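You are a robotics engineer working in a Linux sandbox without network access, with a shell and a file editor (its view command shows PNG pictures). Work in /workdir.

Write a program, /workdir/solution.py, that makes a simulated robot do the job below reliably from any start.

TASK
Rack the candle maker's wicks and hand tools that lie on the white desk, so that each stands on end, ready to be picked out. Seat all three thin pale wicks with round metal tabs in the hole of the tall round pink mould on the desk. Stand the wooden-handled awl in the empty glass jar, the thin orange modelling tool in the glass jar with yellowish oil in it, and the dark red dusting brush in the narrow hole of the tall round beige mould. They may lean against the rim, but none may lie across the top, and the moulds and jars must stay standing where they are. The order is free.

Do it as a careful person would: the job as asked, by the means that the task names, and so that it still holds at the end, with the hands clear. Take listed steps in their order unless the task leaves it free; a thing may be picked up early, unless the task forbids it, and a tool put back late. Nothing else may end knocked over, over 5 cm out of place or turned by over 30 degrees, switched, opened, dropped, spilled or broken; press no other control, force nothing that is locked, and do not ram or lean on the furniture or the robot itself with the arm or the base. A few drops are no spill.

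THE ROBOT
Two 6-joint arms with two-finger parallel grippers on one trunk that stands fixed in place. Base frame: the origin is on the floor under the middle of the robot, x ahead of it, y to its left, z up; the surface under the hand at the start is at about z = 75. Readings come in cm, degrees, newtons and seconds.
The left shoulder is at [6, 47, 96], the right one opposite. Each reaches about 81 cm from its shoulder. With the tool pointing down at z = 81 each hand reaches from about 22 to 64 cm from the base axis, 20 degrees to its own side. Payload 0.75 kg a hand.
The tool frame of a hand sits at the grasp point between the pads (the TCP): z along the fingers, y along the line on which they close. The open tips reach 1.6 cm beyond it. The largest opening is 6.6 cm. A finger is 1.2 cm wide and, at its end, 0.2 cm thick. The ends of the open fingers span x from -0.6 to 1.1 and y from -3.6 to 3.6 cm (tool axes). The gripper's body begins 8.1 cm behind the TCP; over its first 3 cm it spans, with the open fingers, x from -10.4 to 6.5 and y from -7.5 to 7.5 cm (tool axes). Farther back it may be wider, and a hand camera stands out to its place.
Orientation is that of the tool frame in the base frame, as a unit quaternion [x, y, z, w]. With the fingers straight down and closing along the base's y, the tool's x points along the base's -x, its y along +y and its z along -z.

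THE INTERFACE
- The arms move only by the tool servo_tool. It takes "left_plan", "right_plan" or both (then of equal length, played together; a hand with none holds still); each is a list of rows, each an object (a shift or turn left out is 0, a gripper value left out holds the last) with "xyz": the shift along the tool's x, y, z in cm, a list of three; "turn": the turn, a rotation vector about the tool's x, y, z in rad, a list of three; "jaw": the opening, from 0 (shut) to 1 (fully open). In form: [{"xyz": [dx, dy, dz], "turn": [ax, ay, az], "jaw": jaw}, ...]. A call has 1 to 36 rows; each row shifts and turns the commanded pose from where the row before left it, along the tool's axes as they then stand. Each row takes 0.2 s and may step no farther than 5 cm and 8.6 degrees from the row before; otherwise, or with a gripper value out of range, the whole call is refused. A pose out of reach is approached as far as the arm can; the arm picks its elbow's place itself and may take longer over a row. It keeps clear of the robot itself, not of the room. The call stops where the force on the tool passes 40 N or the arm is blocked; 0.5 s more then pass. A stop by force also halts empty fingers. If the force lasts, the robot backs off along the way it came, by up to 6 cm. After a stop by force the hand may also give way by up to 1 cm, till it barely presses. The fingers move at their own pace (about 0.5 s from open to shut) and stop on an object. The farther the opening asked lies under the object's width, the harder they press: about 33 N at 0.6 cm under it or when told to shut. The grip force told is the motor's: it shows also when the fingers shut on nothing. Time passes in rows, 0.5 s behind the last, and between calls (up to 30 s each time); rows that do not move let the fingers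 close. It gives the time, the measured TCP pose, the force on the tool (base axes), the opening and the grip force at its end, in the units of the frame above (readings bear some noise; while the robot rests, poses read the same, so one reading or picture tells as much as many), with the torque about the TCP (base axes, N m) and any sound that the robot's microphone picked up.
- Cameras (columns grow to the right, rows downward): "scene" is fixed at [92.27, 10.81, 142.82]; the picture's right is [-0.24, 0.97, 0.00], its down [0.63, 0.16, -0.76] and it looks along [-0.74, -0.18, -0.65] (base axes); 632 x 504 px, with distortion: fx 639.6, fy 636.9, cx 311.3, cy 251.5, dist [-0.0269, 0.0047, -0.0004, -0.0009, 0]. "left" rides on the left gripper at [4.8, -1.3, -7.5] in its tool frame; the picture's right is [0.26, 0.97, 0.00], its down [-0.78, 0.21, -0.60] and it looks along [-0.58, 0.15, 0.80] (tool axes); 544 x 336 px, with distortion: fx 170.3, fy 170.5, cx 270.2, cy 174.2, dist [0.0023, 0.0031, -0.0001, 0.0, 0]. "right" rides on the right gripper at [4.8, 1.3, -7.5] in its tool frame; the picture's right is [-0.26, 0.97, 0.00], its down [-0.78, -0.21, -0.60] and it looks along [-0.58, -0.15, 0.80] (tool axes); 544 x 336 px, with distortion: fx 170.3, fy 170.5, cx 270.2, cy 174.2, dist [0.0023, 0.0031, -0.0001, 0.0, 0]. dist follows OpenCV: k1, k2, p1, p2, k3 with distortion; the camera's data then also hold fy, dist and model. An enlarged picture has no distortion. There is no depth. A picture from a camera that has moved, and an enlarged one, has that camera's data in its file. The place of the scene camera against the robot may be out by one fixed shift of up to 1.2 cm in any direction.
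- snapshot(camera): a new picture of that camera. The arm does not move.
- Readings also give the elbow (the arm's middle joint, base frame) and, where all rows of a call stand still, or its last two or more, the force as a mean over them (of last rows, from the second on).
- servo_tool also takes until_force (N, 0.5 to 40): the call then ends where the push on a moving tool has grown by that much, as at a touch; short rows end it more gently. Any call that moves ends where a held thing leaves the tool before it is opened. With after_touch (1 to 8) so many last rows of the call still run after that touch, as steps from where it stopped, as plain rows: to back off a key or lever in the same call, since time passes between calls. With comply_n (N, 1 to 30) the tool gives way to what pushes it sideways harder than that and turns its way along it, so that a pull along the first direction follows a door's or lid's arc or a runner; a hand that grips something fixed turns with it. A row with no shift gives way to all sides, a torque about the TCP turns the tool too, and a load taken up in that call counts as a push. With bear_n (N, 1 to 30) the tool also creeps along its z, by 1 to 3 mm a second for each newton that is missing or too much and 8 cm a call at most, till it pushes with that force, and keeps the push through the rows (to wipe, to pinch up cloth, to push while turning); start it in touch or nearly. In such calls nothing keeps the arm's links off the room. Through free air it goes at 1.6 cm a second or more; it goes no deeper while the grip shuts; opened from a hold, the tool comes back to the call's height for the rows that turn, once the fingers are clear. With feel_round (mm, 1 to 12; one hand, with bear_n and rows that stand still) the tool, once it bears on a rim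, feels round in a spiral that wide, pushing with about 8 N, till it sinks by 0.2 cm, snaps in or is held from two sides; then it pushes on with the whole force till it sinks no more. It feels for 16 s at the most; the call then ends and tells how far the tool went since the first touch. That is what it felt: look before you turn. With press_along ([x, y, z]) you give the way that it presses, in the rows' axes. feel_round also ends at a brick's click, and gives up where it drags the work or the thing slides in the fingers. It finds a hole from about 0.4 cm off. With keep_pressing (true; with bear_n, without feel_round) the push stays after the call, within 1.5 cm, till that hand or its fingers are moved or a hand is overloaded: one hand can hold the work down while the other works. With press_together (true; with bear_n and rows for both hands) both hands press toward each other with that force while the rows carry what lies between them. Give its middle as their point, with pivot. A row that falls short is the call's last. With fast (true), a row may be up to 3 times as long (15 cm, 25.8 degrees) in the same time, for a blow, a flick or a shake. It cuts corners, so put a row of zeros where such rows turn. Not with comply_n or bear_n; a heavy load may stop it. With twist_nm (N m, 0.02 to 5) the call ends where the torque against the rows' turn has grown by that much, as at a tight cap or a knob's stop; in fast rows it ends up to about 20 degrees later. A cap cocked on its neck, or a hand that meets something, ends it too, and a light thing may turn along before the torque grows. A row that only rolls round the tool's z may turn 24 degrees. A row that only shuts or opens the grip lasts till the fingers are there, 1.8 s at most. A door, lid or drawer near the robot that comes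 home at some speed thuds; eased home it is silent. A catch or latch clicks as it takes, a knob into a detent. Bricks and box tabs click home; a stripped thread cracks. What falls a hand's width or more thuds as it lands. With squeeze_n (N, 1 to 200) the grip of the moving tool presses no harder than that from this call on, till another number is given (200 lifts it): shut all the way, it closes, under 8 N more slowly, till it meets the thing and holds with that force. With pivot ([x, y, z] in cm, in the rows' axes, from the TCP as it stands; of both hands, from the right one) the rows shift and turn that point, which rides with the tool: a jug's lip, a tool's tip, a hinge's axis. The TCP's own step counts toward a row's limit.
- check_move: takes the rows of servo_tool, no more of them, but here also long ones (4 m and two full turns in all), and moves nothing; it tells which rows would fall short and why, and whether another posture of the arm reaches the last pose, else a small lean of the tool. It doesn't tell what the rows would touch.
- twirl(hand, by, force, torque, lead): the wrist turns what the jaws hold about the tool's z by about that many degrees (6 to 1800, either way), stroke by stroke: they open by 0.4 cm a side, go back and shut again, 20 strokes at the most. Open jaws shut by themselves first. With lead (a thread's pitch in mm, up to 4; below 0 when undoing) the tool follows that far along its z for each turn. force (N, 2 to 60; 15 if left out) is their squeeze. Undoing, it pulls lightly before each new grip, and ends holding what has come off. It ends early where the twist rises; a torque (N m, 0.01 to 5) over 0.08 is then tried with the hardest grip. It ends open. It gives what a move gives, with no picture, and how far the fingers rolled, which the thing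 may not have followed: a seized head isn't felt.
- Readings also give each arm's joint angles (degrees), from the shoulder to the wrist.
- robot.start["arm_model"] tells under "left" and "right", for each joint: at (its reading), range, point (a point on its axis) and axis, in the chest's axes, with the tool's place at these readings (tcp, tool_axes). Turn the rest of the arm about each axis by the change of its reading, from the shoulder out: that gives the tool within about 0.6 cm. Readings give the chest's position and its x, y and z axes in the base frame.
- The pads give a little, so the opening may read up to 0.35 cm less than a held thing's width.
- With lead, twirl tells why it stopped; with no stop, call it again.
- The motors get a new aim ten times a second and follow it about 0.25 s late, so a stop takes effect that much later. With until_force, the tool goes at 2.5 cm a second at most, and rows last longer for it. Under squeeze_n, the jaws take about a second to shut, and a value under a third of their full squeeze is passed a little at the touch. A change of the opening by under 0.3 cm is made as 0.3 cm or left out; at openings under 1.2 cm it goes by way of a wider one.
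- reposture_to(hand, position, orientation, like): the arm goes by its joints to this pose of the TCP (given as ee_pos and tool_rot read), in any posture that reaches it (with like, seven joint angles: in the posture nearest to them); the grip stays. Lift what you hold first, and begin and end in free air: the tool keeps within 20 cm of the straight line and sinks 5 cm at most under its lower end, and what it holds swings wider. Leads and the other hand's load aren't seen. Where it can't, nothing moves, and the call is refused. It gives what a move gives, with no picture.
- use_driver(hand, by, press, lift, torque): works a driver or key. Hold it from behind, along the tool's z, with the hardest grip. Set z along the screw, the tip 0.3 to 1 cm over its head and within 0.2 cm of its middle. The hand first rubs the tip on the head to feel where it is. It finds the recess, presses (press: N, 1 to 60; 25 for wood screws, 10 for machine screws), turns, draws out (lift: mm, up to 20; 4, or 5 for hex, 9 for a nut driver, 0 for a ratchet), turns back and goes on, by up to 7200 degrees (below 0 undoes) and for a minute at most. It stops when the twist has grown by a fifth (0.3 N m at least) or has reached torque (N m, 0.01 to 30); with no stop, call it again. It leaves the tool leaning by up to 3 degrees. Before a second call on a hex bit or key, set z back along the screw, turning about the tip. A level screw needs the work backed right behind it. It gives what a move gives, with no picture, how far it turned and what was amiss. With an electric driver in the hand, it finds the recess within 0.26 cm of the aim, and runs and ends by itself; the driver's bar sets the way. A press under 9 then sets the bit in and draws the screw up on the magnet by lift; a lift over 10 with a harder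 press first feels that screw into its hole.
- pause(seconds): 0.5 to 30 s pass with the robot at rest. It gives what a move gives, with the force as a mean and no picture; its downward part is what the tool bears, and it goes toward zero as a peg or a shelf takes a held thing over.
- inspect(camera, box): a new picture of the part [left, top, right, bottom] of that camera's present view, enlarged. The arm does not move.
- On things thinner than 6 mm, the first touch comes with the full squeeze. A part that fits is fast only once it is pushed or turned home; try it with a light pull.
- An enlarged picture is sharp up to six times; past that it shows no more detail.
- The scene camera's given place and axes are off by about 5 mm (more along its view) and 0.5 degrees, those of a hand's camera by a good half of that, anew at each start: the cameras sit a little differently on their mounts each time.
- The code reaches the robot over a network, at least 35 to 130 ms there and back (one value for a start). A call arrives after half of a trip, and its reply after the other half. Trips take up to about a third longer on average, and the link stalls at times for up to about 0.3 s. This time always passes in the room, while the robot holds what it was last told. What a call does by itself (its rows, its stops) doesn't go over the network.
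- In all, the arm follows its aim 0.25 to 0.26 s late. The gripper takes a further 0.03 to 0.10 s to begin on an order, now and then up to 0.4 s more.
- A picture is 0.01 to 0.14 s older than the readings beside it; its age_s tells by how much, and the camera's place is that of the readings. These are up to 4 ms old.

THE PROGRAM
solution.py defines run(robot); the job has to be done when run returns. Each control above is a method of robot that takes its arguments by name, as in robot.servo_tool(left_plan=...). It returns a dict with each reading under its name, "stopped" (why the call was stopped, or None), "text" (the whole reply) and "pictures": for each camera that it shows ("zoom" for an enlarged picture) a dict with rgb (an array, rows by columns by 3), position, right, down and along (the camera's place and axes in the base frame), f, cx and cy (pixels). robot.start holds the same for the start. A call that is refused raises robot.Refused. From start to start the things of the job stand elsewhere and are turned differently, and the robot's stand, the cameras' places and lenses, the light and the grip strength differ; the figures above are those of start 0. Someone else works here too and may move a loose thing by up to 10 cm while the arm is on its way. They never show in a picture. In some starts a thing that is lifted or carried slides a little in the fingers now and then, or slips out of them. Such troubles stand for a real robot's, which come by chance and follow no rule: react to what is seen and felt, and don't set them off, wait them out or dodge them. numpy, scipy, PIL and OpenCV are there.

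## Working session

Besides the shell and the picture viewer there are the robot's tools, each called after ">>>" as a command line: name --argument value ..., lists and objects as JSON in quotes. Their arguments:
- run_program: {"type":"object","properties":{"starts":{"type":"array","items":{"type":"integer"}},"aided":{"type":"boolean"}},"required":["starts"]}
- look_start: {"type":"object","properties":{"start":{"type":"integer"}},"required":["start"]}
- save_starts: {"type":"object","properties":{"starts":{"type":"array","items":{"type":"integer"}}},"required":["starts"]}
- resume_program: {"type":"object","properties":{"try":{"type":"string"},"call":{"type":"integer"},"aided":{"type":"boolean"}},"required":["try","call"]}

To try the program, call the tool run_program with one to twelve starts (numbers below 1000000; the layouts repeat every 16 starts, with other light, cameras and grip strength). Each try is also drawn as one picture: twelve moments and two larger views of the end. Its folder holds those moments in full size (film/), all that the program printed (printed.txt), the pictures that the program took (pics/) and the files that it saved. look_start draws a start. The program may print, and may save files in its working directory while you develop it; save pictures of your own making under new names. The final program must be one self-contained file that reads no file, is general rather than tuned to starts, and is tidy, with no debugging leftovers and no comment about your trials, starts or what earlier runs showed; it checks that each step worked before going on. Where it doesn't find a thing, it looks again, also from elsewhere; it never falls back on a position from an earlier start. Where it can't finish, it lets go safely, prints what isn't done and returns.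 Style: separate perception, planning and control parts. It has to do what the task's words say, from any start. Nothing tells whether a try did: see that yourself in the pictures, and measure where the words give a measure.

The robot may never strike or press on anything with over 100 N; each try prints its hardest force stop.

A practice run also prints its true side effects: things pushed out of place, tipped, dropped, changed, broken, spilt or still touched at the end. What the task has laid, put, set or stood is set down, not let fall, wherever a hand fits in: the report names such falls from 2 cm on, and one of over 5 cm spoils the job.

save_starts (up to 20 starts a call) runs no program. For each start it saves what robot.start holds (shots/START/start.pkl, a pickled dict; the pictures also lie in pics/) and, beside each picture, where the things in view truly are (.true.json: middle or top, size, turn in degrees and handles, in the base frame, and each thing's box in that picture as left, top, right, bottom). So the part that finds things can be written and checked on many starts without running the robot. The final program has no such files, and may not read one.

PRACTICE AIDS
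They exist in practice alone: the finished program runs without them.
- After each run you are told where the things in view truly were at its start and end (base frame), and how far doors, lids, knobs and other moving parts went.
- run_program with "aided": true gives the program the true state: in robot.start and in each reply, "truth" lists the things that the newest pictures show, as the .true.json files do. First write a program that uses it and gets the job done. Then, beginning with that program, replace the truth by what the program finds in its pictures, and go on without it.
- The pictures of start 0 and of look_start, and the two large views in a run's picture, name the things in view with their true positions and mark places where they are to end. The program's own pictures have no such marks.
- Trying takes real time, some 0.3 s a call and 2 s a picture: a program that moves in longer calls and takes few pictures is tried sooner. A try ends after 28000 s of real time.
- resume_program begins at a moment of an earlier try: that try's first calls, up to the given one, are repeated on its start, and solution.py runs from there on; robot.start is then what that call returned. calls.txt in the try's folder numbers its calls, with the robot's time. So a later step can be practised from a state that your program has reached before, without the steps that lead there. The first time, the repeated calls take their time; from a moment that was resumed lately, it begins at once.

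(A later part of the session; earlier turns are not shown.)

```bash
            grid = combinations(*(np.linspace(a, b, int(np.ceil((b - a) / 2.6)) + 1) for a, b in spans))
            return grid.T[np.any([(g == a) | (g == b) for g, (a, b) in zip(grid, spans)], 0)]

        parts = [box((-1.7, 3.0), (-7.5, 7.5), (-9.7, -7.6)),
                 box((-3.2, 2.0), (-2.5, 2.5), (-22.0, -9.7)),
                 box((-10.4, -5.3), (-2.5, 2.5), (-13.5, -9.3)),
                 box(*((c - 1.2, c + 1.2) for c in self.camera + [0.4, 0, 0]))]
        finger = ((1.6, -0.2, 0.7, 0.2), (0.0, -0.7, 1.1, 0.65), (-1.5, -1.2, 1.5, 1.2),
                  (-3.0, -1.7, 2.0, 1.8), (-4.5, -2.2, 2.8, 2.3), (-6.5, -1.9, 2.3, 2.4))
        for z, back, front, thick in finger:
            outer = opening / 2 + thick
            parts.append(combinations((back, (back + front) / 2, front), (-outer, outer), (z,)).T)
        return np.vstack(parts)

    def body(self, pose, joints, opening):
        """Balls (middles, radii) round hand and forearm; they grow with what the readings may be off."""
        hull = self.hull(opening)
        hand = pose.pos[..., None, :] + hull @ np.swapaxes(pose.rot, -1, -2)
        wrist = (pose.pos - self.tool * pose.rot[..., 2])[..., None, :]
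        share = np.linspace(0.1, 1, 8)[:, None]
        forearm = wrist + share * (self.elbow(joints)[..., None, :] - wrist)
        doubt = np.minimum(0.3 + 0.06 * np.linalg.norm(hull, axis=1), 1.2)
        return np.concatenate([hand, forearm], -2), np.r_[doubt, np.full(len(share), 4.0)]


def clearance(balls, desk, skip=None, touching=False):
    """Least distance of the balls from the robot's stand, the desk and all on it but the rod skip.

    With touching, the fingers (the smallest balls) may come down to the desk."""
    points, radii = balls
    x, z = points[..., 0], points[..., 2]

    def corner(a, b):
        return np.hypot(np.maximum(a, 0), np.maximum(b, 0)) + np.minimum(np.maximum(a, b), 0)

    gaps = [np.where(touching & (radii < 0.6), np.inf, z - DESK_Z),
            corner(x - STAND_FRONT, z - STAND_TOP), corner(CLUTTER_FRONT - x, z - CLUTTER_TOP) + 0.5]
    for holder in desk.holders.values():
        aside = np.linalg.norm(points[..., :2] - holder.mouth[:2], axis=-1)
        gaps.append(corner(aside - holder.kind.radius, z - holder.mouth[2]))
    for rod in desk.lying + desk.standing():
        if rod is not skip:
            gaps.append(segment_distance(points, rod.foot, rod.head) - rod.kind.radius(rod.kind.grips[0]))
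    return (np.minimum.reduce(gaps) - radii).min(-1)


def shortfall(value, wanted, scale):
    """A cost that is 0 from the wanted value up and 1 at scale under it."""
    return (np.maximum(wanted - value, 0) / scale) ** 2


def stations_cost(kin, stations, bend, opening, desk, **contact):
    """Cost of going straight through batches of poses; infinite where the arm can't."""
    joints = np.array([kin.inverse(pose, bend) for pose in stations])
    slack = kin.slack(joints).min(0)
    swing = np.abs(np.diff(joints, axis=0)).max((0, 2), initial=0.0)
    able = (slack > 4) & (swing < 70 * DEG)
    room = np.full(len(slack), -np.inf)
    if able.any():
        room[able] = np.min([clearance(kin.body(pose.pick(able), q[able], opening), desk, **contact)
                             for pose, q in zip(stations, joints)], 0)
    cost = shortfall(slack, 18, 10) + shortfall(room, 0.8, 0.5) + shortfall(room, 2.5, 3) + 0.5 * swing ** 2
    return np.where(room > -0.3, cost, np.inf), joints[0]


def sight_gap(balls, eye, target):
    """How far the balls stay from the line of sight."""
    return (segment_distance(balls[0], target, eye) - balls[1]).min(-1)


class Grasp(NamedTuple):
    cost: float
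    hand: str
    rod: Rod
    style: np.ndarray       # grip distance, side of the hand toward the foot, slant, roll
    pose: Pose
    joints: np.ndarray


class Seating(NamedTuple):
    cost: float
    rot: np.ndarray
    joints: np.ndarray      # at the entry
    entry: np.ndarray       # of the rod's foot, from the holder's mouth
    seat: np.ndarray        # the same
    away: np.ndarray        # the hand's way out


def grasp_pose(rod, style):
    """The pose with the open fingers round the lying rod and down on the desk."""
    grip, side, slant, roll = style
    along = unit(level(rod.axis))
    square = np.c_[-along, np.cross(UP, along), -UP] @ turn(UP, (1 - side) * np.pi / 2)
    rot = turn(along, roll * DEG) @ turn(np.cross(UP, along), slant * DEG) @ square
    tip_height = 0.45 * np.abs(rot[..., 2, 0]) + (rod.kind.opening / 2 + 0.2) * np.abs(rot[..., 2, 1])
    point = rod.at(grip)
    beyond = (DESK_Z + tip_height - point[..., 2]) / rot[..., 2, 2]
    return Pose(point + beyond[..., None] * rot[..., 2] - rot @ FINGERTIP, rot)


def grasp_options(kin, rod, original, desk, grips):
    """The ways for one hand to take the rod, the cheapest first."""
    kind = rod.kind
    slants = (-10, 0, 5, 10, 20) if kind.tab else (-10, 0, 10, 18, 25, 32)
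    styles = combinations(grips, (1, -1), slants, (0, -5, 5, -10, 10, -16, 16))
    poses = grasp_pose(rod, styles)
    stations = [poses, poses.shifted(2.5 * UP), poses.shifted(HOVER * UP), poses.shifted(LIFT * UP)]
    cost, joints = stations_cost(kin, stations, 1, kind.opening, desk, skip=original, touching=True)
    grip, _, slant, roll = styles
    cost += 0.25 * np.abs(grip - grips[0]) + ((slant - kind.slant) / 20) ** 2 + (roll / 10) ** 2
    return [Grasp(cost[i], kin.hand, rod, styles[:, i], poses.pick(i), joints[i])
            for i in np.argsort(cost) if np.isfinite(cost[i])]


def plan_seating(kin, held, desk, eye, step=15):
    """The best way to stand the held rod (in tool axes) in its holder, in sight of the eye."""
    kind, holder = held.kind, desk.holders[held.kind.holder]
    spin, way, bend = combinations(np.arange(0, 360, step) * DEG, np.arange(0, 360, 2 * step) * DEG, (1, -1))
    axis = heading(way, (90 - kind.lean) * DEG)
    rot = turn_between(UP, axis) @ turn(UP, spin) @ turn_between(held.axis, UP)
    seat = kind.seat * heading(way) + (holder.kind.floor - holder.kind.height) * UP
    entry = 0.4 * level(seat) + ENTRY * UP
    away = unit(unit(-level(rot[..., 2])) + 0.35 * UP)
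    seated = Pose(holder.mouth + seat - rot @ held.foot, rot)
    above = seated.shifted(entry - seat)
    cost, joints = stations_cost(kin, [above, seated, seated.shifted(BACK_OFF * away)], bend, kind.opening, desk)
    able = np.isfinite(cost)
    if not able.any():
        return None
    balls = kin.body(above.pick(able), joints[able], 0.0)
    cost[able] += 2 * np.minimum(shortfall(sight_gap(balls, eye, holder.mouth + 3 * UP), 2.5, 2), 1)
    mates = [rod for rod in desk.racked if rod.kind is kind]
    if mates:
        apart = np.min([np.arccos(np.clip(heading(way) @ unit(level(rod.foot)), -1, 1)) for rod in mates], 0)
        cost += ((apart - 2 * np.pi / kind.count) / (30 * DEG)) ** 2
    if len(mates) + 1 < kind.count:
        cost += np.abs(np.sum(heading(way) * unit(level(away)), -1) + 0.5)
    elif not mates:
        cost += 0.3 * (1 - heading(way) @ EX)
    best = np.argmin(cost)
    return Seating(cost[best], rot[best], joints[best], entry[best], seat[best], away[best])


def plan_grasp(kins, rod, desk, eye):
    """The grasp that serves best both to take the rod and to stand it in its holder."""
    best = None
    for kin, way in itertools.product(kins, [rod, rod.reversed()] if rod.kind.reversible else [rod]):
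        tried = set()
        for grasp in grasp_options(kin, way, rod, desk, rod.kind.grips):
            hold = tuple(grasp.style[1:3])
            if hold in tried or (best and grasp.cost >= best.cost):
                continue
            tried.add(hold)
            seating = plan_seating(kin, way.in_tool(grasp.pose), desk, eye, step=30)
            if seating:
                cost = grasp.cost + seating.cost + 0.1 * np.abs(seating.joints - grasp.joints).sum()
                if not best or cost < best.cost:
                    best = grasp._replace(cost=cost)
    return best


def plan_viewpoint(kin, target, desk, other, eyes):
    """Joints from which the hand's camera sees the target past the other arm's balls, and from
    another side than the eyes that already look at it."""
    toward = np.arctan2(*(kin.shoulder - target)[1::-1])
    azimuth, elevation, distance, roll, bend = combinations(
        toward + np.arange(-90, 91, 15) * DEG, np.array([24, 32, 42, 55]) * DEG, (27, 33, 40),
        np.array([0, 180]) * DEG, (1, -1))
    outward = heading(azimuth, elevation)
    rot = (turn(outward, roll) @ turn(UP, azimuth + np.pi) @ turn(EY, elevation) @ kin.TOOL
           @ turn_between(kin.gaze, UP))
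    camera = target + distance[:, None] * outward
    poses = Pose(camera - rot @ kin.camera, rot)
    cost, joints = stations_cost(kin, [poses], bend, FULL_OPENING, desk)
    cost += 0.03 * distance + ((elevation - 32 * DEG) / (25 * DEG)) ** 2 + 0.1 * np.abs(joints[:, 3:]).sum(1)
    for eye in eyes:
        cost += 4 * (outward @ unit(eye - target)) ** 4
    for i in np.flatnonzero(np.isfinite(cost)):
        balls = kin.body(poses.pick(i), joints[i], FULL_OPENING)
        apart = balls_apart(balls, other)
        cost[i] += shortfall(apart, 8, 2) + shortfall(clearance(balls, desk), 4, 2) if apart > 3 else np.inf
        cost[i] += 5 * np.minimum(shortfall(sight_gap(other, camera[i], target), 2.5, 2), 1)
        for rod in desk.standing():
            if np.linalg.norm(level(rod.foot - target)) > 4:
                stem = rod.at(np.linspace(0, rod.kind.length, 12))
                cost[i] += shortfall(sight_gap((stem, 0.5), camera[i], target), 3, 2.5)
    return joints[np.argmin(cost)] if np.isfinite(cost).any() else None


def plan_rest(kin, eye):
    """Joints with which the arm hides the least of the desk from the eye and is out of the other's way."""
    side = np.sign(kin.shoulder[1])
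    pos = combinations((8, 16, 24, 32, 40), side * np.array([24, 32, 42, 52, 60]), (102, 110)).T
    poses = Pose(pos, np.tile(FINGERS_DOWN, (len(pos), 1, 1)))
    cost, joints = stations_cost(kin, [poses], 1, FULL_OPENING, Desk())
    cost += shortfall(np.linalg.norm(level(pos - kin.shoulder), axis=1), 22, 1)
    cost += 0.02 * np.linalg.norm(pos - [24, side * 32, 102], axis=1)
    spots = combinations(np.arange(22, 60, 4), np.arange(-46, 42, 4), (DESK_Z + 2,)).T[:, None]
    for i in np.flatnonzero(cost < 10):
        cost[i] += 0.2 * np.sum(sight_gap(kin.body(poses.pick(i), joints[i], FULL_OPENING), eye, spots) < 1.5)
    return joints[np.argmin(cost)]


def balls_apart(a, b):
    gaps = np.linalg.norm(a[0][..., ::2, None, :] - b[0][::2], axis=-1)
    return (gaps - a[1][::2, None] - b[1][::2]).min()


def plan_transit(kin, start, goal, opening, desk, other, held=None):
    """Joints along a free way between two postures. The wrist turns evenly while the tool goes
    straight over the desk, in an arch no higher than it needs."""
    ends = kin.forward(np.array([start, goal])).pos
    best, best_room = None, -np.inf
    for rise, pull in ((0, 0), (4, 0), (8, 0), (13, 0), (8, 8), (19, 0), (13, 14)):
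        steps = max(np.abs(goal - start).max() / (5 * DEG), (np.linalg.norm(ends[1] - ends[0]) + 3 * rise) / 2.5)
        share = np.linspace(0, 1, int(steps) + 3)[:, None]
        bulge = rise * UP + pull * unit(level(kin.shoulder - ends.mean(0)))
        done = share * share * (3 - 2 * share) if rise else share
        track = ends[0] + done * (ends[1] - ends[0]) + np.sin(np.pi * share) * bulge
        joints = start + done * (goal - start)
        for _ in range(8):
            pos = kin.forward(joints).pos
            slope = np.stack([(kin.forward(joints + 1e-4 * e).pos - pos) / 1e-4 for e in np.eye(6)[:3]], -1)
            across = np.swapaxes(slope, 1, 2)
            change = np.linalg.solve(across @ slope + 20 * np.eye(3), across @ (track - pos)[..., None])
            joints[:, :3] += np.clip(change[..., 0], -0.2, 0.2)
            joints[:, 2] = np.clip(joints[:, 2], kin.crook + 20 * DEG, kin.high[2] - 5 * DEG)
        poses = kin.forward(joints)
        points, radii = kin.body(poses, joints, opening)
        if held:
            stem = held.at(np.linspace(0, held.kind.length, 8))
            points = np.concatenate([points, poses.pos[:, None] + stem @ np.swapaxes(poses.rot, 1, 2)], 1)
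            radii = np.r_[radii, np.full(len(stem), 1.0)]
        room = clearance((points, radii), desk)
        wanted = np.minimum(2.5, np.minimum(room[0] + 15 * share, room[-1] + 15 * (1 - share)) - 0.3)[:, 0]
        spare = min((room - wanted).min(), balls_apart((points[::2], radii), other) - 3)
        if spare > best_room:
            best, best_room = joints, spare
        if spare >= 0:
            break
    return best


EOF
cat > src/4_control.py <<'EOF'
# ======================================================================================
# Control
# ======================================================================================

FULL_OPENING = 6.6
MAX_ROWS = 36


class Setback(Exception):
    """A step did not work out; the job takes a new look at the desk and tries again."""


def read_pose(reply, hand):
    return Pose(np.array(reply[f"{hand}_ee_pos"], float), Rotation.from_quat(reply[f"{hand}_tool_rot"]).as_matrix())


def turn_vector(a, b):
    """The rotation vector from the axes a to b, in the axes a."""
    return Rotation.from_matrix(np.swapaxes(a, -1, -2) @ b).as_rotvec()


class Arm:
    """Moves one arm. Rows build on the commanded pose, which the soft joints trail, so that pose
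    is kept beside the measured one."""

    def __init__(self, robot, hand):
        self.robot, self.hand = robot, hand
        self.kin = Kinematics(robot.start, hand)
        self.reply = robot.start
        self.command = self.pose

    @property
    def pose(self):
        return read_pose(self.reply, self.hand)

    @property
    def joints(self):
        return self.kin.from_reading(self.reply[f"{self.hand}_joint angles"])

    @property
    def gap(self):
        return self.reply[f"{self.hand}_finger_gap"]

    def body(self):
        return self.kin.body(self.pose, self.joints, self.gap)

    def _send(self, rows, **options):
        self.reply = self.robot.servo_tool(**{f"{self.hand}_plan": rows}, **options)
        if self.reply["stopped"]:
            self.command = self.pose
            raise Setback(self.reply["stopped"])

    def follow(self, poses, **options):
        """Commands the poses one after the other, a row each."""
        for first in range(0, len(poses), MAX_ROWS):
            part = poses[first:first + MAX_ROWS]
            self._send([{"xyz": ((b.pos - a.pos) @ a.rot).tolist(), "turn": turn_vector(a.rot, b.rot).tolist()}
                        for a, b in zip([self.command] + part, part)], **options)
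            self.command, pose = part[-1], self.pose
            if (np.linalg.norm(pose.pos - self.command.pos) > 3.0
                    or np.linalg.norm(turn_vector(pose.rot, self.command.rot)) > 8 * DEG):
                self.command = pose
                raise Setback(f"the {self.hand} arm fell short of its aim")

    def shift(self, by, rot=None, step=2.0, **options):
        """Moves the commanded pose along a straight line, and turns it to rot."""
        start = self.command
        twist = turn_vector(start.rot, start.rot if rot is None else rot)
        rows = int(max(np.linalg.norm(by) / step, np.linalg.norm(twist) / (6 * DEG))) + 1
        self.follow([Pose(start.pos + share * by, start.rot @ turn(twist, share))
                     for share in np.arange(1, rows + 1) / rows], **options)

    def move(self, pose, step=2.0):
        self.shift(pose.pos - self.command.pos, pose.rot, step)

    def settle(self, target, point=np.zeros(3), within=0.12, tries=3):
        """Brings a point of the tool to the target by its readings, making up for friction and sag."""
        for _ in range(tries):
            error = target - self.pose.pos - self.pose.rot @ point
            if np.linalg.norm(error * [1, 1, 0.5]) < within:
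                return
            self.shift(error, step=1.0)

    def travel(self, joints):
        """Follows a way given in joint angles, in rows of a gentle pace."""
        poses = self.kin.forward(joints)
        effort = np.max([np.linalg.norm(np.diff(poses.pos, axis=0), axis=1) / 3.5,
                         np.linalg.norm(turn_vector(poses.rot[:-1], poses.rot[1:]), axis=1) / (7.5 * DEG),
                         np.abs(np.diff(joints, axis=0)).max(1) / (9 * DEG)], 0)
        spent = np.r_[0, np.cumsum(effort + 1e-6)]
        marks = np.linspace(0, spent[-1], int(spent[-1]) + 2)[1:]
        poses = self.kin.forward(np.array([np.interp(marks, spent, column) for column in joints.T]).T)
        self.follow([poses.pick(i) for i in range(len(marks))])
        if np.abs(self.joints - joints[-1]).max() > 45 * DEG:
            self.reposture(joints[-1])

    def reposture(self, joints):
        pose = self.kin.forward(joints)
        self.reply = self.robot.reposture_to(
            hand=self.hand, position=pose.pos.tolist(), like=self.kin.to_reading(joints),
            orientation=Rotation.from_matrix(pose.rot).as_quat().tolist())
        self.command = self.pose if self.reply["stopped"] else pose

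    def commanded_joints(self):
        return min((self.kin.inverse(self.command, bend) for bend in (1, -1)),
                   key=lambda joints: np.abs(joints - self.joints).sum())

    def set_jaws(self, opening, wait=0, **options):
        self._send([{"jaw": min(opening / FULL_OPENING, 1.0)}] + [{}] * wait, **options)

    def touch_down(self, target):
        """Feels down in small steps at the target until the hand stops following, and leaves it
        bearing lightly on what it met."""
        step = 0.35
        self.shift(target + 0.7 * UP - self.pose.pos, step=0.6)
        following = False
        for _ in range(12):
            before = self.pose.pos
            self.shift(0.5 * level(target - before) - step * UP)
            sunk = before[2] - self.pose.pos[2]
            if sunk < 0.3 * step and (following or self.pose.pos[2] - self.command.pos[2] > 1.5):
                return
            following = following or sunk > 0.5 * step
            if self.pose.pos[2] < target[2] - 1.6:
                break
        raise Setback("the fingers did not meet the desk")


EOF
cat > src/5_job.py <<'EOF'
# ======================================================================================
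# The job
# ======================================================================================

class Job:
    def __init__(self, robot):
        self.robot = robot
        self.arms = {hand: Arm(robot, hand) for hand in HANDS}
        self.eyes = Eyes(robot)
        self.desk = Desk()
        self.rests = {hand: plan_rest(arm.kin, self.eyes.scene_place) for hand, arm in self.arms.items()}

    def other(self, arm):
        return next(each for each in self.arms.values() if each is not arm)

    def go_to(self, arm, joints, held=None):
        start = arm.commanded_joints()
        if np.abs(start - joints).max() > 0.5 * DEG:
            arm.travel(plan_transit(arm.kin, start, joints, arm.gap, self.desk, self.other(arm).body(), held))

    def rest(self, arm):
        self.go_to(arm, self.rests[arm.hand])

    def pick(self, grasp):
        arm, kind, rod = self.arms[grasp.hand], grasp.rod.kind, grasp.rod
        self.go_to(arm, arm.kin.inverse(grasp.pose.shifted(HOVER * UP), 1))
        arm.set_jaws(FULL_OPENING)
        rod = self.eyes.close_look(arm.hand, rod, 3.5)
        arm.set_jaws(kind.opening)
        pose = grasp_pose(rod, grasp.style)
        arm.move(pose.shifted(2.2 * UP))
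        arm.settle(pose.pos + 2.2 * UP, within=0.25, tries=1)
        rod = self.eyes.close_look(arm.hand, rod, 1.2)
        pose = grasp_pose(rod, grasp.style)
        arm.touch_down(pose.pos)
        self.log('touch', arm.pose.pos - pose.pos, arm.pose.pos - arm.command.pos, arm.reply[arm.hand + '_ft_force'])
        sunk = arm.pose.pos[2] - pose.pos[2]
        arm.shift((0.15 if kind.tab else arm.pose.pos[2] - arm.command.pos[2]) * UP)
        held = rod.shifted(sunk * UP).in_tool(arm.pose)
        arm.set_jaws(0.0, wait=1)
        self.log('shut', arm.gap, arm.pose.pos - pose.pos, arm.reply[arm.hand + '_ft_force'], arm.reply[arm.hand + '_grip_force'])
        arm.shift(LIFT * UP + max(30 - pose.pos[0], 0) * EX)
        self.log('lifted', arm.gap)
        if arm.gap < 0.04:
            raise Setback("empty")
        return Rod(kind, held.foot * [1, 0, 1], unit(held.axis * [1, 0, 1]))

    def seat(self, arm, held):
        kind, helper = held.kind, self.other(arm)
        holder = self.desk.holders[kind.holder]
        plan = plan_seating(arm.kin, held, self.desk, self.eyes.scene_place)
        self.log('seating', plan.cost, plan.joints / DEG, plan.rot[:, 2], plan.rot @ held.axis)
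        above = Pose(holder.mouth + plan.entry - plan.rot @ held.foot, plan.rot)
        self.go_to(arm, arm.kin.inverse(above.shifted((6 if self.desk.racked_count(kind) else 3) * UP), np.sign(plan.joints[4])), held)
        view = plan_viewpoint(helper.kin, holder.mouth + 3 * UP, self.desk, arm.kin.body(above, plan.joints, 1), [self.eyes.scene_place])
        helper.set_jaws(FULL_OPENING)
        self.go_to(helper, view)
        for i in range(2):
            holder, rod = self.eyes.aim(helper.hand, holder, held.in_base(arm.pose))
            self.log('aim', rod.foot - held.in_base(arm.pose).foot, rod.foot - holder.mouth - plan.entry)
            held = rod.in_tool(arm.pose)
            arm.settle(holder.mouth + plan.entry, held.foot)
        arm.settle(holder.mouth + level(plan.entry) - 0.5 * UP, held.foot, tries=1)
        arm.settle(holder.mouth + plan.seat + 0.3 * UP, held.foot, tries=2)
        self.log('down', held.in_base(arm.pose).foot - holder.mouth - plan.seat, arm.reply[arm.hand + '_ft_force'])
        self.eyes.note(kind)
        arm.set_jaws(kind.opening, wait=2)
        self.eyes.note(kind)
        self.desk.racked.append(held.in_base(arm.pose).shifted(-holder.mouth))
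        arm.shift(BACK_OFF * plan.away, step=1.0)
        self.rest(arm)
        self.eyes.check(helper.hand, holder, kind)
        self.eyes.note(kind)
        self.rest(helper)

    def log(self, *a):
        print('  ', *a)

    def run(self):
        for arm in self.arms.values():
            self.rest(arm)
        for _ in range(9):
            self.eyes.survey(self.desk)
            if not self.desk.lying:
                break
            rod = min(self.desk.lying, key=lambda rod: ROD_KINDS.index(rod.kind))
            grasp = plan_grasp([arm.kin for arm in self.arms.values()], rod, self.desk, self.eyes.scene_place)
            print(rod.kind.name, rod.middle, grasp.cost, grasp.hand, grasp.style, grasp.joints / DEG)
            arm = self.arms[grasp.hand]
            try:
                held = self.pick(grasp)
                self.desk.lying.remove(rod)
                self.seat(arm, held)
            except Setback as e:
                print('SETBACK', e)
                arm.set_jaws(rod.kind.opening)
                arm.shift(5 * UP)
                self.rest(arm)
                self.rest(self.other(arm))


def run(robot):
    Job(robot).run()
EOF
cat > dev/stub.py <<'EOF'
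import pickle
np.set_printoptions(precision=2,suppress=True,linewidth=200)
NAMES={'tabbed wick':WICK,'wooden awl':AWL,'orange modelling tool':MODELLING_TOOL,'dusting brush':BRUSH}
def true_desk(T):
    d=Desk();jars=sorted([o for o in T if o['name']=='empty candle jar'],key=lambda o:o['centre'][1])
    for o in T:
        c=np.array(o['centre'])
        k={'tall pink tulip mould':PINK_MOULD,'tall rosebud mould':BEIGE_MOULD}.get(o['name'])
        if o['name']=='empty candle jar': k=OIL_JAR if EMPTY_JAR in d.holders else EMPTY_JAR
        if k: d.holders[k]=Holder(k,np.r_[c[:2],75+k.height])
        k=NAMES.get(o['name'])
        if k and 74<c[2]<77:
            u=heading(o['yaw']*DEG)
            if k is AWL: u=-u
            if k is WICK:
                u=heading((o['yaw']+90)*DEG);u=u*np.sign(u[0])*(1 if c[2]>75.35 else -1)
            d.lying.append(lying_rod(k,c,u))
    return d
class Rec:
    def __init__(s,robot): s.r=robot;s.start=robot.start;s.Refused=robot.Refused;s.truth=robot.start.get('truth');s.n=0;s.log=[];s.state=robot.start
    def __getattr__(s,name):
        def call(**k):
            r=getattr(s.r,name)(**k)
            if r.get('truth'): s.truth=r['truth']
            if 'time_s' in r: s.state=r
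            if r.get('pictures'): s.n+=1
            return r
        return call
class Eyes:
    def __init__(s,robot):
        s.robot=robot;s.scene_place=robot.start['pictures']['scene']['position']
    def rec(s,tag,cam,r,**k):
        p=list(r['pictures'].values())[0]
        s.robot.log.append(dict(tag=tag,cam=cam,n=s.robot.n,pic={a:b for a,b in p.items() if a!='rgb'},truth=s.full,state={a:b for a,b in s.robot.state.items() if a not in('pictures','truth','text')},**k))
        pickle.dump(s.robot.log,open('log.pkl','wb'))
    def all(s):
        s.full=s.robot.snapshot(camera='scene')['truth'];return s.full
    def px(s,c,P):
        q=P-c['position'];w=np.maximum(q@c['along'],1);return np.c_[c['f']*(q@c['right'])/w+c['cx'],c['f']*(q@c['down'])/w+c['cy']]
    def zoom(s,tag,cam,P,m,**k):
        c=s.robot.start['pictures']['scene'] if cam=='scene' else s.robot.snapshot(camera=cam)['pictures'][cam]
        P=(np.array(P)[:,None]+m*np.vstack([np.eye(3),-np.eye(3)])).reshape(-1,3);u=s.px(c,P);H,W=c['rgb'].shape[:2]
        b=np.clip(np.r_[u.min(0),u.max(0)],0,[W,H,W,H]).astype(int).tolist()
        s.rec(tag,cam,s.robot.inspect(camera=cam,box=b),**k)
    def survey(s,desk):
        d=true_desk(s.all());desk.holders=d.holders;desk.lying=d.lying
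        if len(d.lying) in(6,3,0):
            c=s.robot.start['pictures']['scene']
            u=s.px(c,combinations(np.arange(19,64,2),np.arange(-52,48,2),(75,)).T);u=u[(u>0).all(1)&(u<[632,504]).all(1)]
            for x in range(4):
                for y in range(4):
                    b=[x*140,y*112,x*140+212,y*112+168]
                    if ((u>np.add(b[:2],[30*(x>0),25*(y>0)]))&(u<np.subtract(b[2:],[30*(x<3),25*(y<3)]))).all(1).any(): s.rec('tile%d'%len(d.lying),'scene',s.robot.inspect(camera='scene',box=b))
    def close_look(s,hand,rod,reach):
        d=true_desk(s.all());k=dict(kind=rod.kind.name,foot=rod.foot,axis=rod.axis,reach=reach)
        s.rec('close',hand,s.robot.snapshot(camera=hand),**k);s.zoom('closez',hand,[rod.foot,rod.head],reach,**k)
        r=min([r for r in d.lying if r.kind is rod.kind],key=lambda r:np.linalg.norm(r.middle-rod.middle))
        if np.linalg.norm(r.middle-rod.middle)>1: raise Setback('moved')
        return r if r.axis@rod.axis>0 else lying_rod(r.kind,r.middle,-r.axis)
    def aim(s,hand,holder,rod):
        T=s.all();h=true_desk(T).holders[holder.kind]
        for cam in('scene',hand): s.zoom('aim',cam,[h.at(2),rod.at(8)],5 if cam=='scene' else 6.5,kind=rod.kind.name,foot=rod.foot,axis=rod.axis)
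        c=min([np.array(o['centre']) for o in T if NAMES.get(o['name']) is rod.kind],key=lambda c:np.linalg.norm(c-rod.middle))
        return h,rod.shifted(c-rod.middle)
    def check(s,hand,h,kind):
        s.all()
        for cam in('scene',hand): s.zoom('check',cam,[h.at(3),h.at(kind.length-3)],7,kind=kind.name)
    def note(s,kind):
        T=s.all();h=true_desk(T).holders[kind.holder]
        print('     true',h.mouth,[(np.array(o['centre'])-h.mouth,o['tilt'],o['foot_top_z']) for o in T if NAMES.get(o['name']) is kind and o['centre'][2]>77])
EOF
cat src/1_head.py dev/stub.py src/3_planning.py src/4_control.py src/5_job.py > solution.py; echo "
def run(robot): Job(Rec(robot)).run()" >> solution.py
cat > dev/plantest.py <<'EOF'
import sys,json,time;sys.path.insert(0,'.')
from solution import *
for i in map(int,sys.argv[1:]):
    s=pickle.load(open(f'shots/{i}/start.pkl','rb'));T=json.load(open(f'shots/{i}/pics/000_scene.true.json'))['things']
    d=true_desk(T);K={h:Kinematics(s,h) for h in HANDS};eye=s['pictures']['scene']['position']
    t=time.time();rest={h:plan_rest(K[h],eye) for h in HANDS};print('==',i,[K[h].forward(rest[h]).pos for h in HANDS],[round(np.linalg.norm(K[h].forward(K[h].from_reading(s[h+'_joint angles'])).pos-s[h+'_ee_pos']),2) for h in HANDS],round(time.time()-t,1))
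    for rod in sorted(d.lying,key=lambda r:ROD_KINDS.index(r.kind)):
        t=time.time();g=plan_grasp(K.values(),rod,d,eye)
        if not g: print(rod.kind.name,'NONE');continue
        d.lying.remove(rod);held=g.rod.in_tool(g.pose);k=K[g.hand];o=K['left' if g.hand=='right' else 'right']
        p=plan_seating(k,held,d,eye);h=d.holders[rod.kind.holder]
        v=plan_viewpoint(o,h.mouth+3*UP,d,k.body(k.forward(p.joints),p.joints,1),[eye]);vp=o.forward(v);cam=vp.pos+vp.rot@o.camera
        print(rod.kind.name[:5],g.hand,round(g.cost,1),g.style,'seat',round(p.cost,1),(p.joints/DEG).round(),'view',(v/DEG).round(),round(np.degrees(np.arccos(unit(cam-h.mouth)@unit(eye-h.mouth)))),round(time.time()-t,1))
        d.racked.append(Rod(rod.kind,p.seat,p.rot@held.axis))
EOF
python3 dev/plantest.py 0 2 4 11 12 14
```

```text
/dev/vda        252G  1.5G   80G   2% /
== 0 [array([ 24.,  32., 102.]), array([ 24., -32., 102.])] [np.float64(0.03), np.float64(0.05)] 0.2
wick left 0.8 [7.8 1.  0.  0. ] seat 0.1 [ -7.  36. 116. -97.  87. 148.] view [ 60.  33.  71.  11.  38. -11.] 71 0.4
wick left 2.5 [7.8 1.  5.  5. ] seat 0.9 [ -63.   42.   95.   74.   98. -142.] view [32. 49. 64. 86. 67. 68.] 45 0.4
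wick left 2.6 [7.8 1.  0.  0. ] seat 0.9 [ -7.  40. 105. -84.  94. 148.] view [ 60.  33.  71.  11.  38. -11.] 71 0.3
model right 0.5 [10.2  1.  25.   0. ] seat 0.1 [ 57.  47.  55. -47.  40.  76.] view [-37. -13. 126. -16.  30.  19.] 80 0.9
awl left 1.9 [10.6  1.  25.  10. ] seat 0.1 [-56.  44.  60.  50.  38. -76.] view [ 29.   7. 109.  39.  38. -58.] 84 0.6
brush right 1.9 [  8.6   1.   25.  -10. ] seat 0.0 [ 50.  34.  86. -57.  82. 111.] view [-91.  36.  81.  89.  63.  68.] 78 0.5
== 2 [array([ 24.,  32., 102.]), array([ 24., -32., 102.])] [np.float64(0.01), np.float64(0.03)] 0.2
wick left 0.8 [7.8 1.  0.  0. ] seat 0.1 [-46.  36. 116. -50. -72.  25.] view [ 45.  44.  58.  36.  42. -48.] 86 0.3
wick left 2.0 [7.8 1.  0.  0. ] seat 1.5 [-45.  35. 118. -48. -72.  16.] view [54. 46. 48.  9. 48. -8.] 78 0.4
wick left 1.1 [7.8 1.  0.  0. ] seat 0.3 [-47.  39. 118. -47. -81.  17.] view [54. 46. 48.  9. 48. -8.] 78 0.3
model right 1.5 [12.2  1.  32.   0. ] seat 0.2 [ 53.  49.  48. -38.  37.  67.] view [-71.  26. 114.  99.  66.  42.] 62 0.6
awl right 1.1 [ 9.6 -1.  18.   5. ] seat 0.0 [ 64.  39.  74. -65.  57. -83.] view [-69. -19. 124.  24.  41. -43.] 54 0.6
brush right 0.6 [ 8.6 -1.  25.   0. ] seat 0.0 [10. 37. 87. 66. 84. 65.] view [-72.  42.  55.  27.  52. -50.] 56 0.6
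== 4 [array([ 24.,  32., 102.]), array([ 24., -32., 102.])] [np.float64(0.06), np.float64(0.02)] 0.2
wick left 0.9 [7.8 1.  0.  0. ] seat 0.1 [-14.  30. 131.  48. -78. -10.] view [ 57.  39.  60.   9.  43. -10.] 71 0.3
wick left 1.7 [7.8 1.  5.  0. ] seat 1.2 [ -58.   38.  103.   88.   84. -138.] view [ 38.  41.  59.  46.  60. -71.] 70 0.3
wick left 1.5 [7.8 1.  0.  0. ] seat 0.8 [ -4.  42. 107. -97.  93. 151.] view [ 57.  39.  60.   9.  43. -10.] 71 0.3
model right 1.9 [10.2  1.  18.  10. ] seat 0.2 [ 59.  43.  75.  69. -24. -43.] view [-35. -19. 132. -17.  31.  20.] 65 0.7
awl left 1.2 [10.6 -1.  18.   0. ] seat 0.5 [-58.  43.  71.  83.  44.  91.] view [ 28.  28.  78.  38.  57. -68.] 78 0.6
brush right 0.6 [ 8.6  1.  25.   0. ] seat 0.0 [ 61.  37.  78. -57.  79. 108.] view [-100.   41.   71.   78.   87.   70.] 76 0.6
== 11 [array([ 24.,  32., 102.]), array([ 24., -32., 102.])] [np.float64(0.06), np.float64(0.05)] 0.2
wick left 0.9 [7.8 1.  0.  0. ] seat 0.1 [ -5.  37. 113.  58. -74. -22.] view [  68.   53.   63. -107.   33.  -64.] 65 0.3
wick left 4.7 [  7.   1. -10.   0.] seat 2.9 [  -5.   45.  109. -127.   85.  155.] view [  68.   53.   63. -107.   33.  -64.] 65 0.2
wick left 1.2 [7.8 1.  0.  0. ] seat 0.3 [ -4.  40. 113.  57. -82. -23.] view [  68.   53.   63. -107.   33.  -64.] 65 0.3
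model left 0.9 [10.2 -1.  25.   5. ] seat 0.1 [-52.  38.  68.  51.  73.  82.] view [ 38.  18.  97.  50.  36. -68.] 68 0.5
awl left 0.5 [10.6  1.  25.   0. ] seat 0.1 [-58.  47.  53.  35.  39. -47.] view [ 39. -14. 127.  17.  30. -19.] 80 0.6
brush right 1.1 [ 8.6 -1.  18.   0. ] seat 0.1 [  40.   26.  104. -101.   34.  -52.] view [-62.  28.  82.  28.  27. -41.] 75 0.4
== 12 [array([ 24.,  32., 102.]), array([ 24., -32., 102.])] [np.float64(0.05), np.float64(0.05)] 0.2
wick left 0.9 [7.8 1.  0.  0. ] seat 0.1 [ -7.  38. 111. -97.  87. 145.] view [ 66.  35.  67. -12.  40.  24.] 69 0.3
wick left 2.5 [ 7.8  1.  10.   5. ] seat 0.9 [-57.  24. 132. -61. -70.  17.] view [ 58.  34.  68.  11.  39. -11.] 60 0.4
wick left 3.1 [7.8 1.  0.  0. ] seat 0.9 [ -8.  42. 100. -84.  95. 145.] view [ 66.  35.  67. -12.  40.  24.] 69 0.3
model left 0.6 [10.2 -1.  25.  -5. ] seat 0.0 [-48.  43.  61.  53.  76.  93.] view [ 35.  15.  96.  47.  41. -66.] 60 0.7
awl left 0.7 [10.6  1.  32.   0. ] seat 0.1 [-54.  41.  61.  37.  40. -65.] view [ 40.  -8. 121.  16.  30. -19.] 76 0.5
brush right 0.8 [ 8.6  1.  25.   0. ] seat 0.0 [  15.   36.   88.   69.   81. -113.] view [-57.  26.  82. -12.  34.  13.] 72 0.5
== 14 [array([ 24.,  32., 110.]), array([ 24., -32., 102.])] [np.float64(0.06), np.float64(0.04)] 0.2
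wick left 1.8 [ 7.8 -1.  20.   0. ] seat 0.2 [ -49.   41.   83. -108.  -81. -126.] view [ 40.  24.  83.  43.  42. -59.] 71 0.3
wick left 3.7 [7.8 1.  0.  0. ] seat 1.0 [  -5.   41.  102. -106.   78.  142.] view [ 54.  44.  59.  13.  31. -14.] 59 0.3
wick left 3.6 [7.8 1.  0.  0. ] seat 1.5 [ -51.   47.   95.  101.   90. -143.] view [30. 33. 86. 98. 50. 61.] 78 0.3
model right 2.1 [10.2  1.  25.   0. ] seat 1.1 [ 55.  52.  55. -80.  32. 107.] view [  9.  47.  59. -75.  97. -70.] 59 0.8
awl right 0.4 [10.6 -1.  25.   0. ] seat 0.0 [ 55.  38.  70. -53.  53. -98.] view [-24.  39.  66. -49.  71.  89.] 51 0.6
brush right 0.4 [ 8.6  1.  25.   0. ] seat 0.0 [ 44.  29.  92. -70.  37.  95.] view [-26.  50.  48. -69.  65. -89.] 48 0.4
```

>>> run_program --starts '[0,2]' --aided true

```text
start 0: the program crashed; ended at 92 s after 102 calls; force stops 0; side effects: none; picture: runs/007_start0/film.png
truly, at the start (base frame, cm): tabbed wick middle [27.0, 20.0, 75.3], turned -90.0 degrees; tall pink tulip mould middle [41.8, 21.4, 78.0], turned -148.0 degrees; tabbed wick middle [37.0, 12.0, 75.4], turned -90.0 degrees; tabbed wick middle [27.0, 28.0, 75.3], turned -90.0 degrees; wooden awl middle [24.3, 5.0, 75.7], turned -96.0 degrees; empty candle jar middle [50.3, -5.6, 78.4], turned -169.0 degrees; orange modelling tool middle [34.2, -11.8, 75.5], turned -89.0 degrees; empty candle jar middle [49.4, 7.4, 78.4], turned -178.0 degrees; dusting brush middle [24.8, -21.8, 75.6], turned -86.0 degrees; tall rosebud mould middle [46.7, -23.8, 78.0], turned 87.0 degrees; warming plate middle [68.8, 26.3, 80.4], turned -88.0 degrees; warming plate cord middle [59.9, -24.0, 75.7]
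truly, at the end (base frame, cm): tabbed wick middle [42.8, 20.2, 81.7], turned -102.0 degrees; tall pink tulip mould middle [41.6, 21.6, 78.0], turned -154.0 degrees; tabbed wick middle [39.9, 20.5, 81.6], turned -118.0 degrees; tabbed wick middle [27.0, 28.0, 75.3], turned -90.0 degrees; wooden awl middle [24.3, 5.0, 75.7], turned -96.0 degrees; empty candle jar middle [50.3, -5.6, 78.4], turned -169.0 degrees; orange modelling tool middle [34.2, -11.8, 75.5], turned -89.0 degrees; empty candle jar middle [49.4, 7.4, 78.4], turned -178.0 degrees; dusting brush middle [24.8, -21.8, 75.6], turned -86.0 degrees; tall rosebud mould middle [46.7, -23.8, 78.0], turned 87.0 degrees; warming plate middle [68.8, 26.3, 80.4], turned -88.0 degrees; blue hand fan middle [72.5, 4.7, 76.8], turned -74.0 degrees; warming plate cord middle [59.9, -24.0, 75.7]; fan rotor middle [77.3, 6.1, 76.8], turned to 0.0 degrees (shut 0.0, open 360.0)
truly, parts that move: fan rotor turns from 0 (shut) to 360 (open) degrees: 0 at the start, 0 to 0 on the way, 0 at the end; fan button slides from 0 (shut) to 2 (open) mm: -0 at the start, -0 to -0 on the way, -0 at the end
 [(array([ 0.6, -0.4,  1. ]), 0, [77.0, 87.0])]
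wick [36.99 12.   75.33] 2.1817133313280324 left [7.8 1.  5.  5. ] [-45.75  46.71  74.89  -0.12  65.47 -45.91]
   touch [-0.07  0.07  0.14] [ 0.07 -0.17  0.9 ] [-7.0, 5.5, 10.3]
   shut 0.09 [-0.06  0.01  0.07] [-7.9, 6.4, 8.4] 33.3
   lifted 0.09
   seating 0.8042590165659386 [ -62.69   41.74   95.15   73.87   98.37 -141.64] [ 0.71  0.7  -0.08] [-0.    0.07  1.  ]
   aim [ 0.03 -0.69  0.11] [ 0.02 -1.09  6.52]
   aim [0.64 0.47 0.15] [ 0.07  0.85 -1.19]
SETBACK the left arm fell short of its aim
Traceback (most recent call last):
  File "solution.py", line 816, in run
    self.seat(arm, held)
    ~~~~~~~~~^^^^^^^^^^^
  File "solution.py", line 787, in seat
    arm.settle(holder.mouth + plan.seat + 0.3 * UP, held.foot, tries=2)
    ~~~~~~~~~~^^^^^^^^^^^^^^^^^^^^^^^^^^^^^^^^^^^^^^^^^^^^^^^^^^^^^^^^^
  File "solution.py", line 677, in settle
    self.shift(error, step=1.0)
    ~~~~~~~~~~^^^^^^^^^^^^^^^^^
  File "solution.py", line 665, in shift
    self.follow([Pose(start.pos + share * by, start.rot @ turn(twist, share))
    ~~~~~~~~~~~^^^^^^^^^^^^^^^^^^^^^^^^^^^^^^^^^^^^^^^^^^^^^^^^^^^^^^^^^^^^^^
  File "solution.py", line 658, in follow
    raise Setback(f"the {self.hand} arm fell short of its aim")
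<run_path>.Setback: the left arm fell short of its aim

During handling of the above exception, another exception occurred:

Traceback (most recent call last):
  File "solution.py", line 828, in run
    def run(robot): Job(Rec(robot)).run()
                    ~~~~~~~~~~~~~~~~~~~^^
  File "solution.py", line 820, in run
    arm.shift(5 * UP)
    ~~~~~~~~~^^^^^^^^
  File "solution.py", line 665, in shift
    self.follow([Pose(start.pos + share * by, start.rot @ turn(twist, share))
    ~~~~~~~~~~~^^^^^^^^^^^^^^^^^^^^^^^^^^^^^^^^^^^^^^^^^^^^^^^^^^^^^^^^^^^^^^
  File "solution.py", line 658, in follow
    raise Setback(f"the {self.hand} arm fell short of its aim")
<run_path>.Setback: the left arm fell short of its aim

start 2: the program ran to its end; ended at 248 s after 337 calls; force stops 6, the hardest at 49 N; side effects: none; picture: runs/007_start2/film.png
truly, at the start (base frame, cm): tabbed wick middle [27.0, 20.0, 75.3], turned -90.0 degrees; tall pink tulip mould middle [52.3, 21.1, 78.0], turned 78.0 degrees; tabbed wick middle [37.0, 12.0, 75.4], turned -90.0 degrees; tabbed wick middle [27.0, 28.0, 75.3], turned -90.0 degrees; wooden awl middle [32.2, 3.8, 75.7], turned 133.0 degrees; empty candle jar middle [44.0, -1.0, 78.4], turned -90.0 degrees; orange modelling tool middle [44.2, -7.6, 75.5], turned -6.0 degrees; empty candle jar middle [54.2, 8.1, 78.4], turned -179.0 degrees; dusting brush middle [36.0, -34.2, 75.6], turned -111.0 degrees; tall rosebud mould middle [44.9, -20.0, 78.0], turned 107.0 degrees; warming plate cord middle [59.9, -24.0, 75.7]; warming plate middle [68.8, 26.3, 80.4], turned -88.0 degrees
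truly, at the end (base frame, cm): tabbed wick middle [52.9, 22.4, 81.0], turned 178.0 degrees; tall pink tulip mould middle [52.4, 21.0, 78.0], turned 76.0 degrees; tabbed wick middle [50.6, 21.4, 81.5], turned 101.0 degrees; tabbed wick middle [27.0, 28.0, 75.3], turned -90.0 degrees; wooden awl middle [32.2, 3.8, 75.7], turned 133.0 degrees; empty candle jar middle [44.0, -1.0, 78.4], turned -90.0 degrees; orange modelling tool middle [44.2, -7.6, 75.5], turned -6.0 degrees; empty candle jar middle [54.2, 8.1, 78.4], turned -179.0 degrees; dusting brush middle [36.0, -34.2, 75.6], turned -111.0 degrees; tall rosebud mould middle [44.9, -20.0, 78.0], turned 107.0 degrees; warming plate cord middle [59.9, -24.0, 75.7]
truly, parts that move: fan button slides from 0 (shut) to 2 (open) mm: -0 at the start, -0 to -0 on the way, -0 at the end; fan rotor turns from 0 (shut) to 360 (open) degrees: 0 at the start, 0 to 0 on the way, 0 at the end
0.04 -0.  ] [ 0.36 -0.31  1.22] [-1.1, 3.4, 25.5]
SETBACK stopped in row 1 (left hand): the force on the tool passed its limit at 42 N (the readings are from after the stop); the commanded pose is now the measured one
wick [27.69 21.3  75.33] 0.42451277663348774 left [7.8 1.  5.  0. ] [-46.85  27.74 113.15  -2.57  43.82 -18.92]
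   touch [ 0.03 -0.24  0.27] [ 0.58 -0.68  1.69] [1.2, -2.1, 32.5]
SETBACK stopped in row 1 (left hand): the force on the tool passed its limit at 49 N (the readings are from after the stop); the commanded pose is now the measured one
wick [27.79 21.8  75.33] 0.44736748908684415 left [7.8 1.  5.  0. ] [-43.84  26.33 115.98  -4.71  41.68 -35.21]
   touch [-0.08  0.07  0.02] [ 0.24 -0.18  0.93] [-3.5, 1.5, 18.5]
   shut 0.06 [-0.02  0.41  0.02] [-4.1, 8.1, 17.6] 31.1
   lifted 0.06
   seating 0.051075047929905484 [-46.45  33.26 116.05 -52.33 -66.39  27.34] [ 1.    0.   -0.06] [ 0.03 -0.06  1.  ]
   aim [0.15 0.33 0.12] [0.07 0.48 3.41]
   aim [-0.17  0.1  -0.1 ] [-0.12 -0.1  -0.09]
   down [0.07 0.08 0.12] [-5.5, 7.4, 6.6]
     true [52.3 21.1 81. ] [(array([ 0.6, -0.8,  1.1]), 175, [77.1, 87.1])]
     true [52.3 21.1 81. ] [(array([-0.2, -1.3,  0.8]), 164, [76.8, 86.9])]
     true [52.3 21.1 81. ] [(array([-1.5, -0.5,  0. ]), 142, [76.5, 85.5])]
wick [36.99 12.   75.33] 2.040788203685493 left [7.8 1.  5.  0. ] [-44.27  44.4   79.56  -4.04  59.68 -42.12]
   touch [-0.13  0.01  0.06] [ 0.13 -0.17  0.96] [-6.3, 5.8, 12.6]
SETBACK stopped in row 1 (left hand): the force on the tool passed its limit at 40 N (the readings are from after the stop); the commanded pose is now the measured one
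wick [36.99 12.4  75.33] 2.0351166081181833 left [7.8 1.  5.  0. ] [-44.01  44.04  80.3   -3.96  59.38 -40.88]
   touch [-0.14  0.04  0.04] [ 0.01 -0.39  1.39] [-12.3, 9.7, 15.8]
   shut 0.06 [-0.06  0.31  0.06] [-6.9, 6.5, 15.3] 30.6
   lifted 0.06
   seating 1.5014904293710343 [ -52.15   42.85   94.11   93.47   82.   -140.43] [ 0.87  0.5  -0.06] [-0.    0.07  1.  ]
   aim [ 0.06  0.33 -0.38] [ 0.11 -0.11  6.42]
   aim [-0.04 -0.04  0.13] [0.01 0.05 0.12]
   down [ 0.19 -0.55  1.28] [-12.0, 7.4, 22.2]
     true [52.3 21.1 81. ] [(array([-1.5, -0.6, -0.2]), 144, [76.3, 85.2]), (array([0. , 0.5, 2.3]), 3, [78.3, 88.4])]
     true [52.3 21.  81. ] [(array([-1.6, -0.3, -0.1]), 142, [76.5, 85.2]), (array([0.1, 0.5, 1. ]), 1, [77.0, 87.1])]
     true [52.4 21.  81. ] [(array([0.5, 1.4, 0. ]), 142, [76.6, 85.5]), (array([-1.8,  0.4,  0.5]), 35, [76.8, 86.1])]
```

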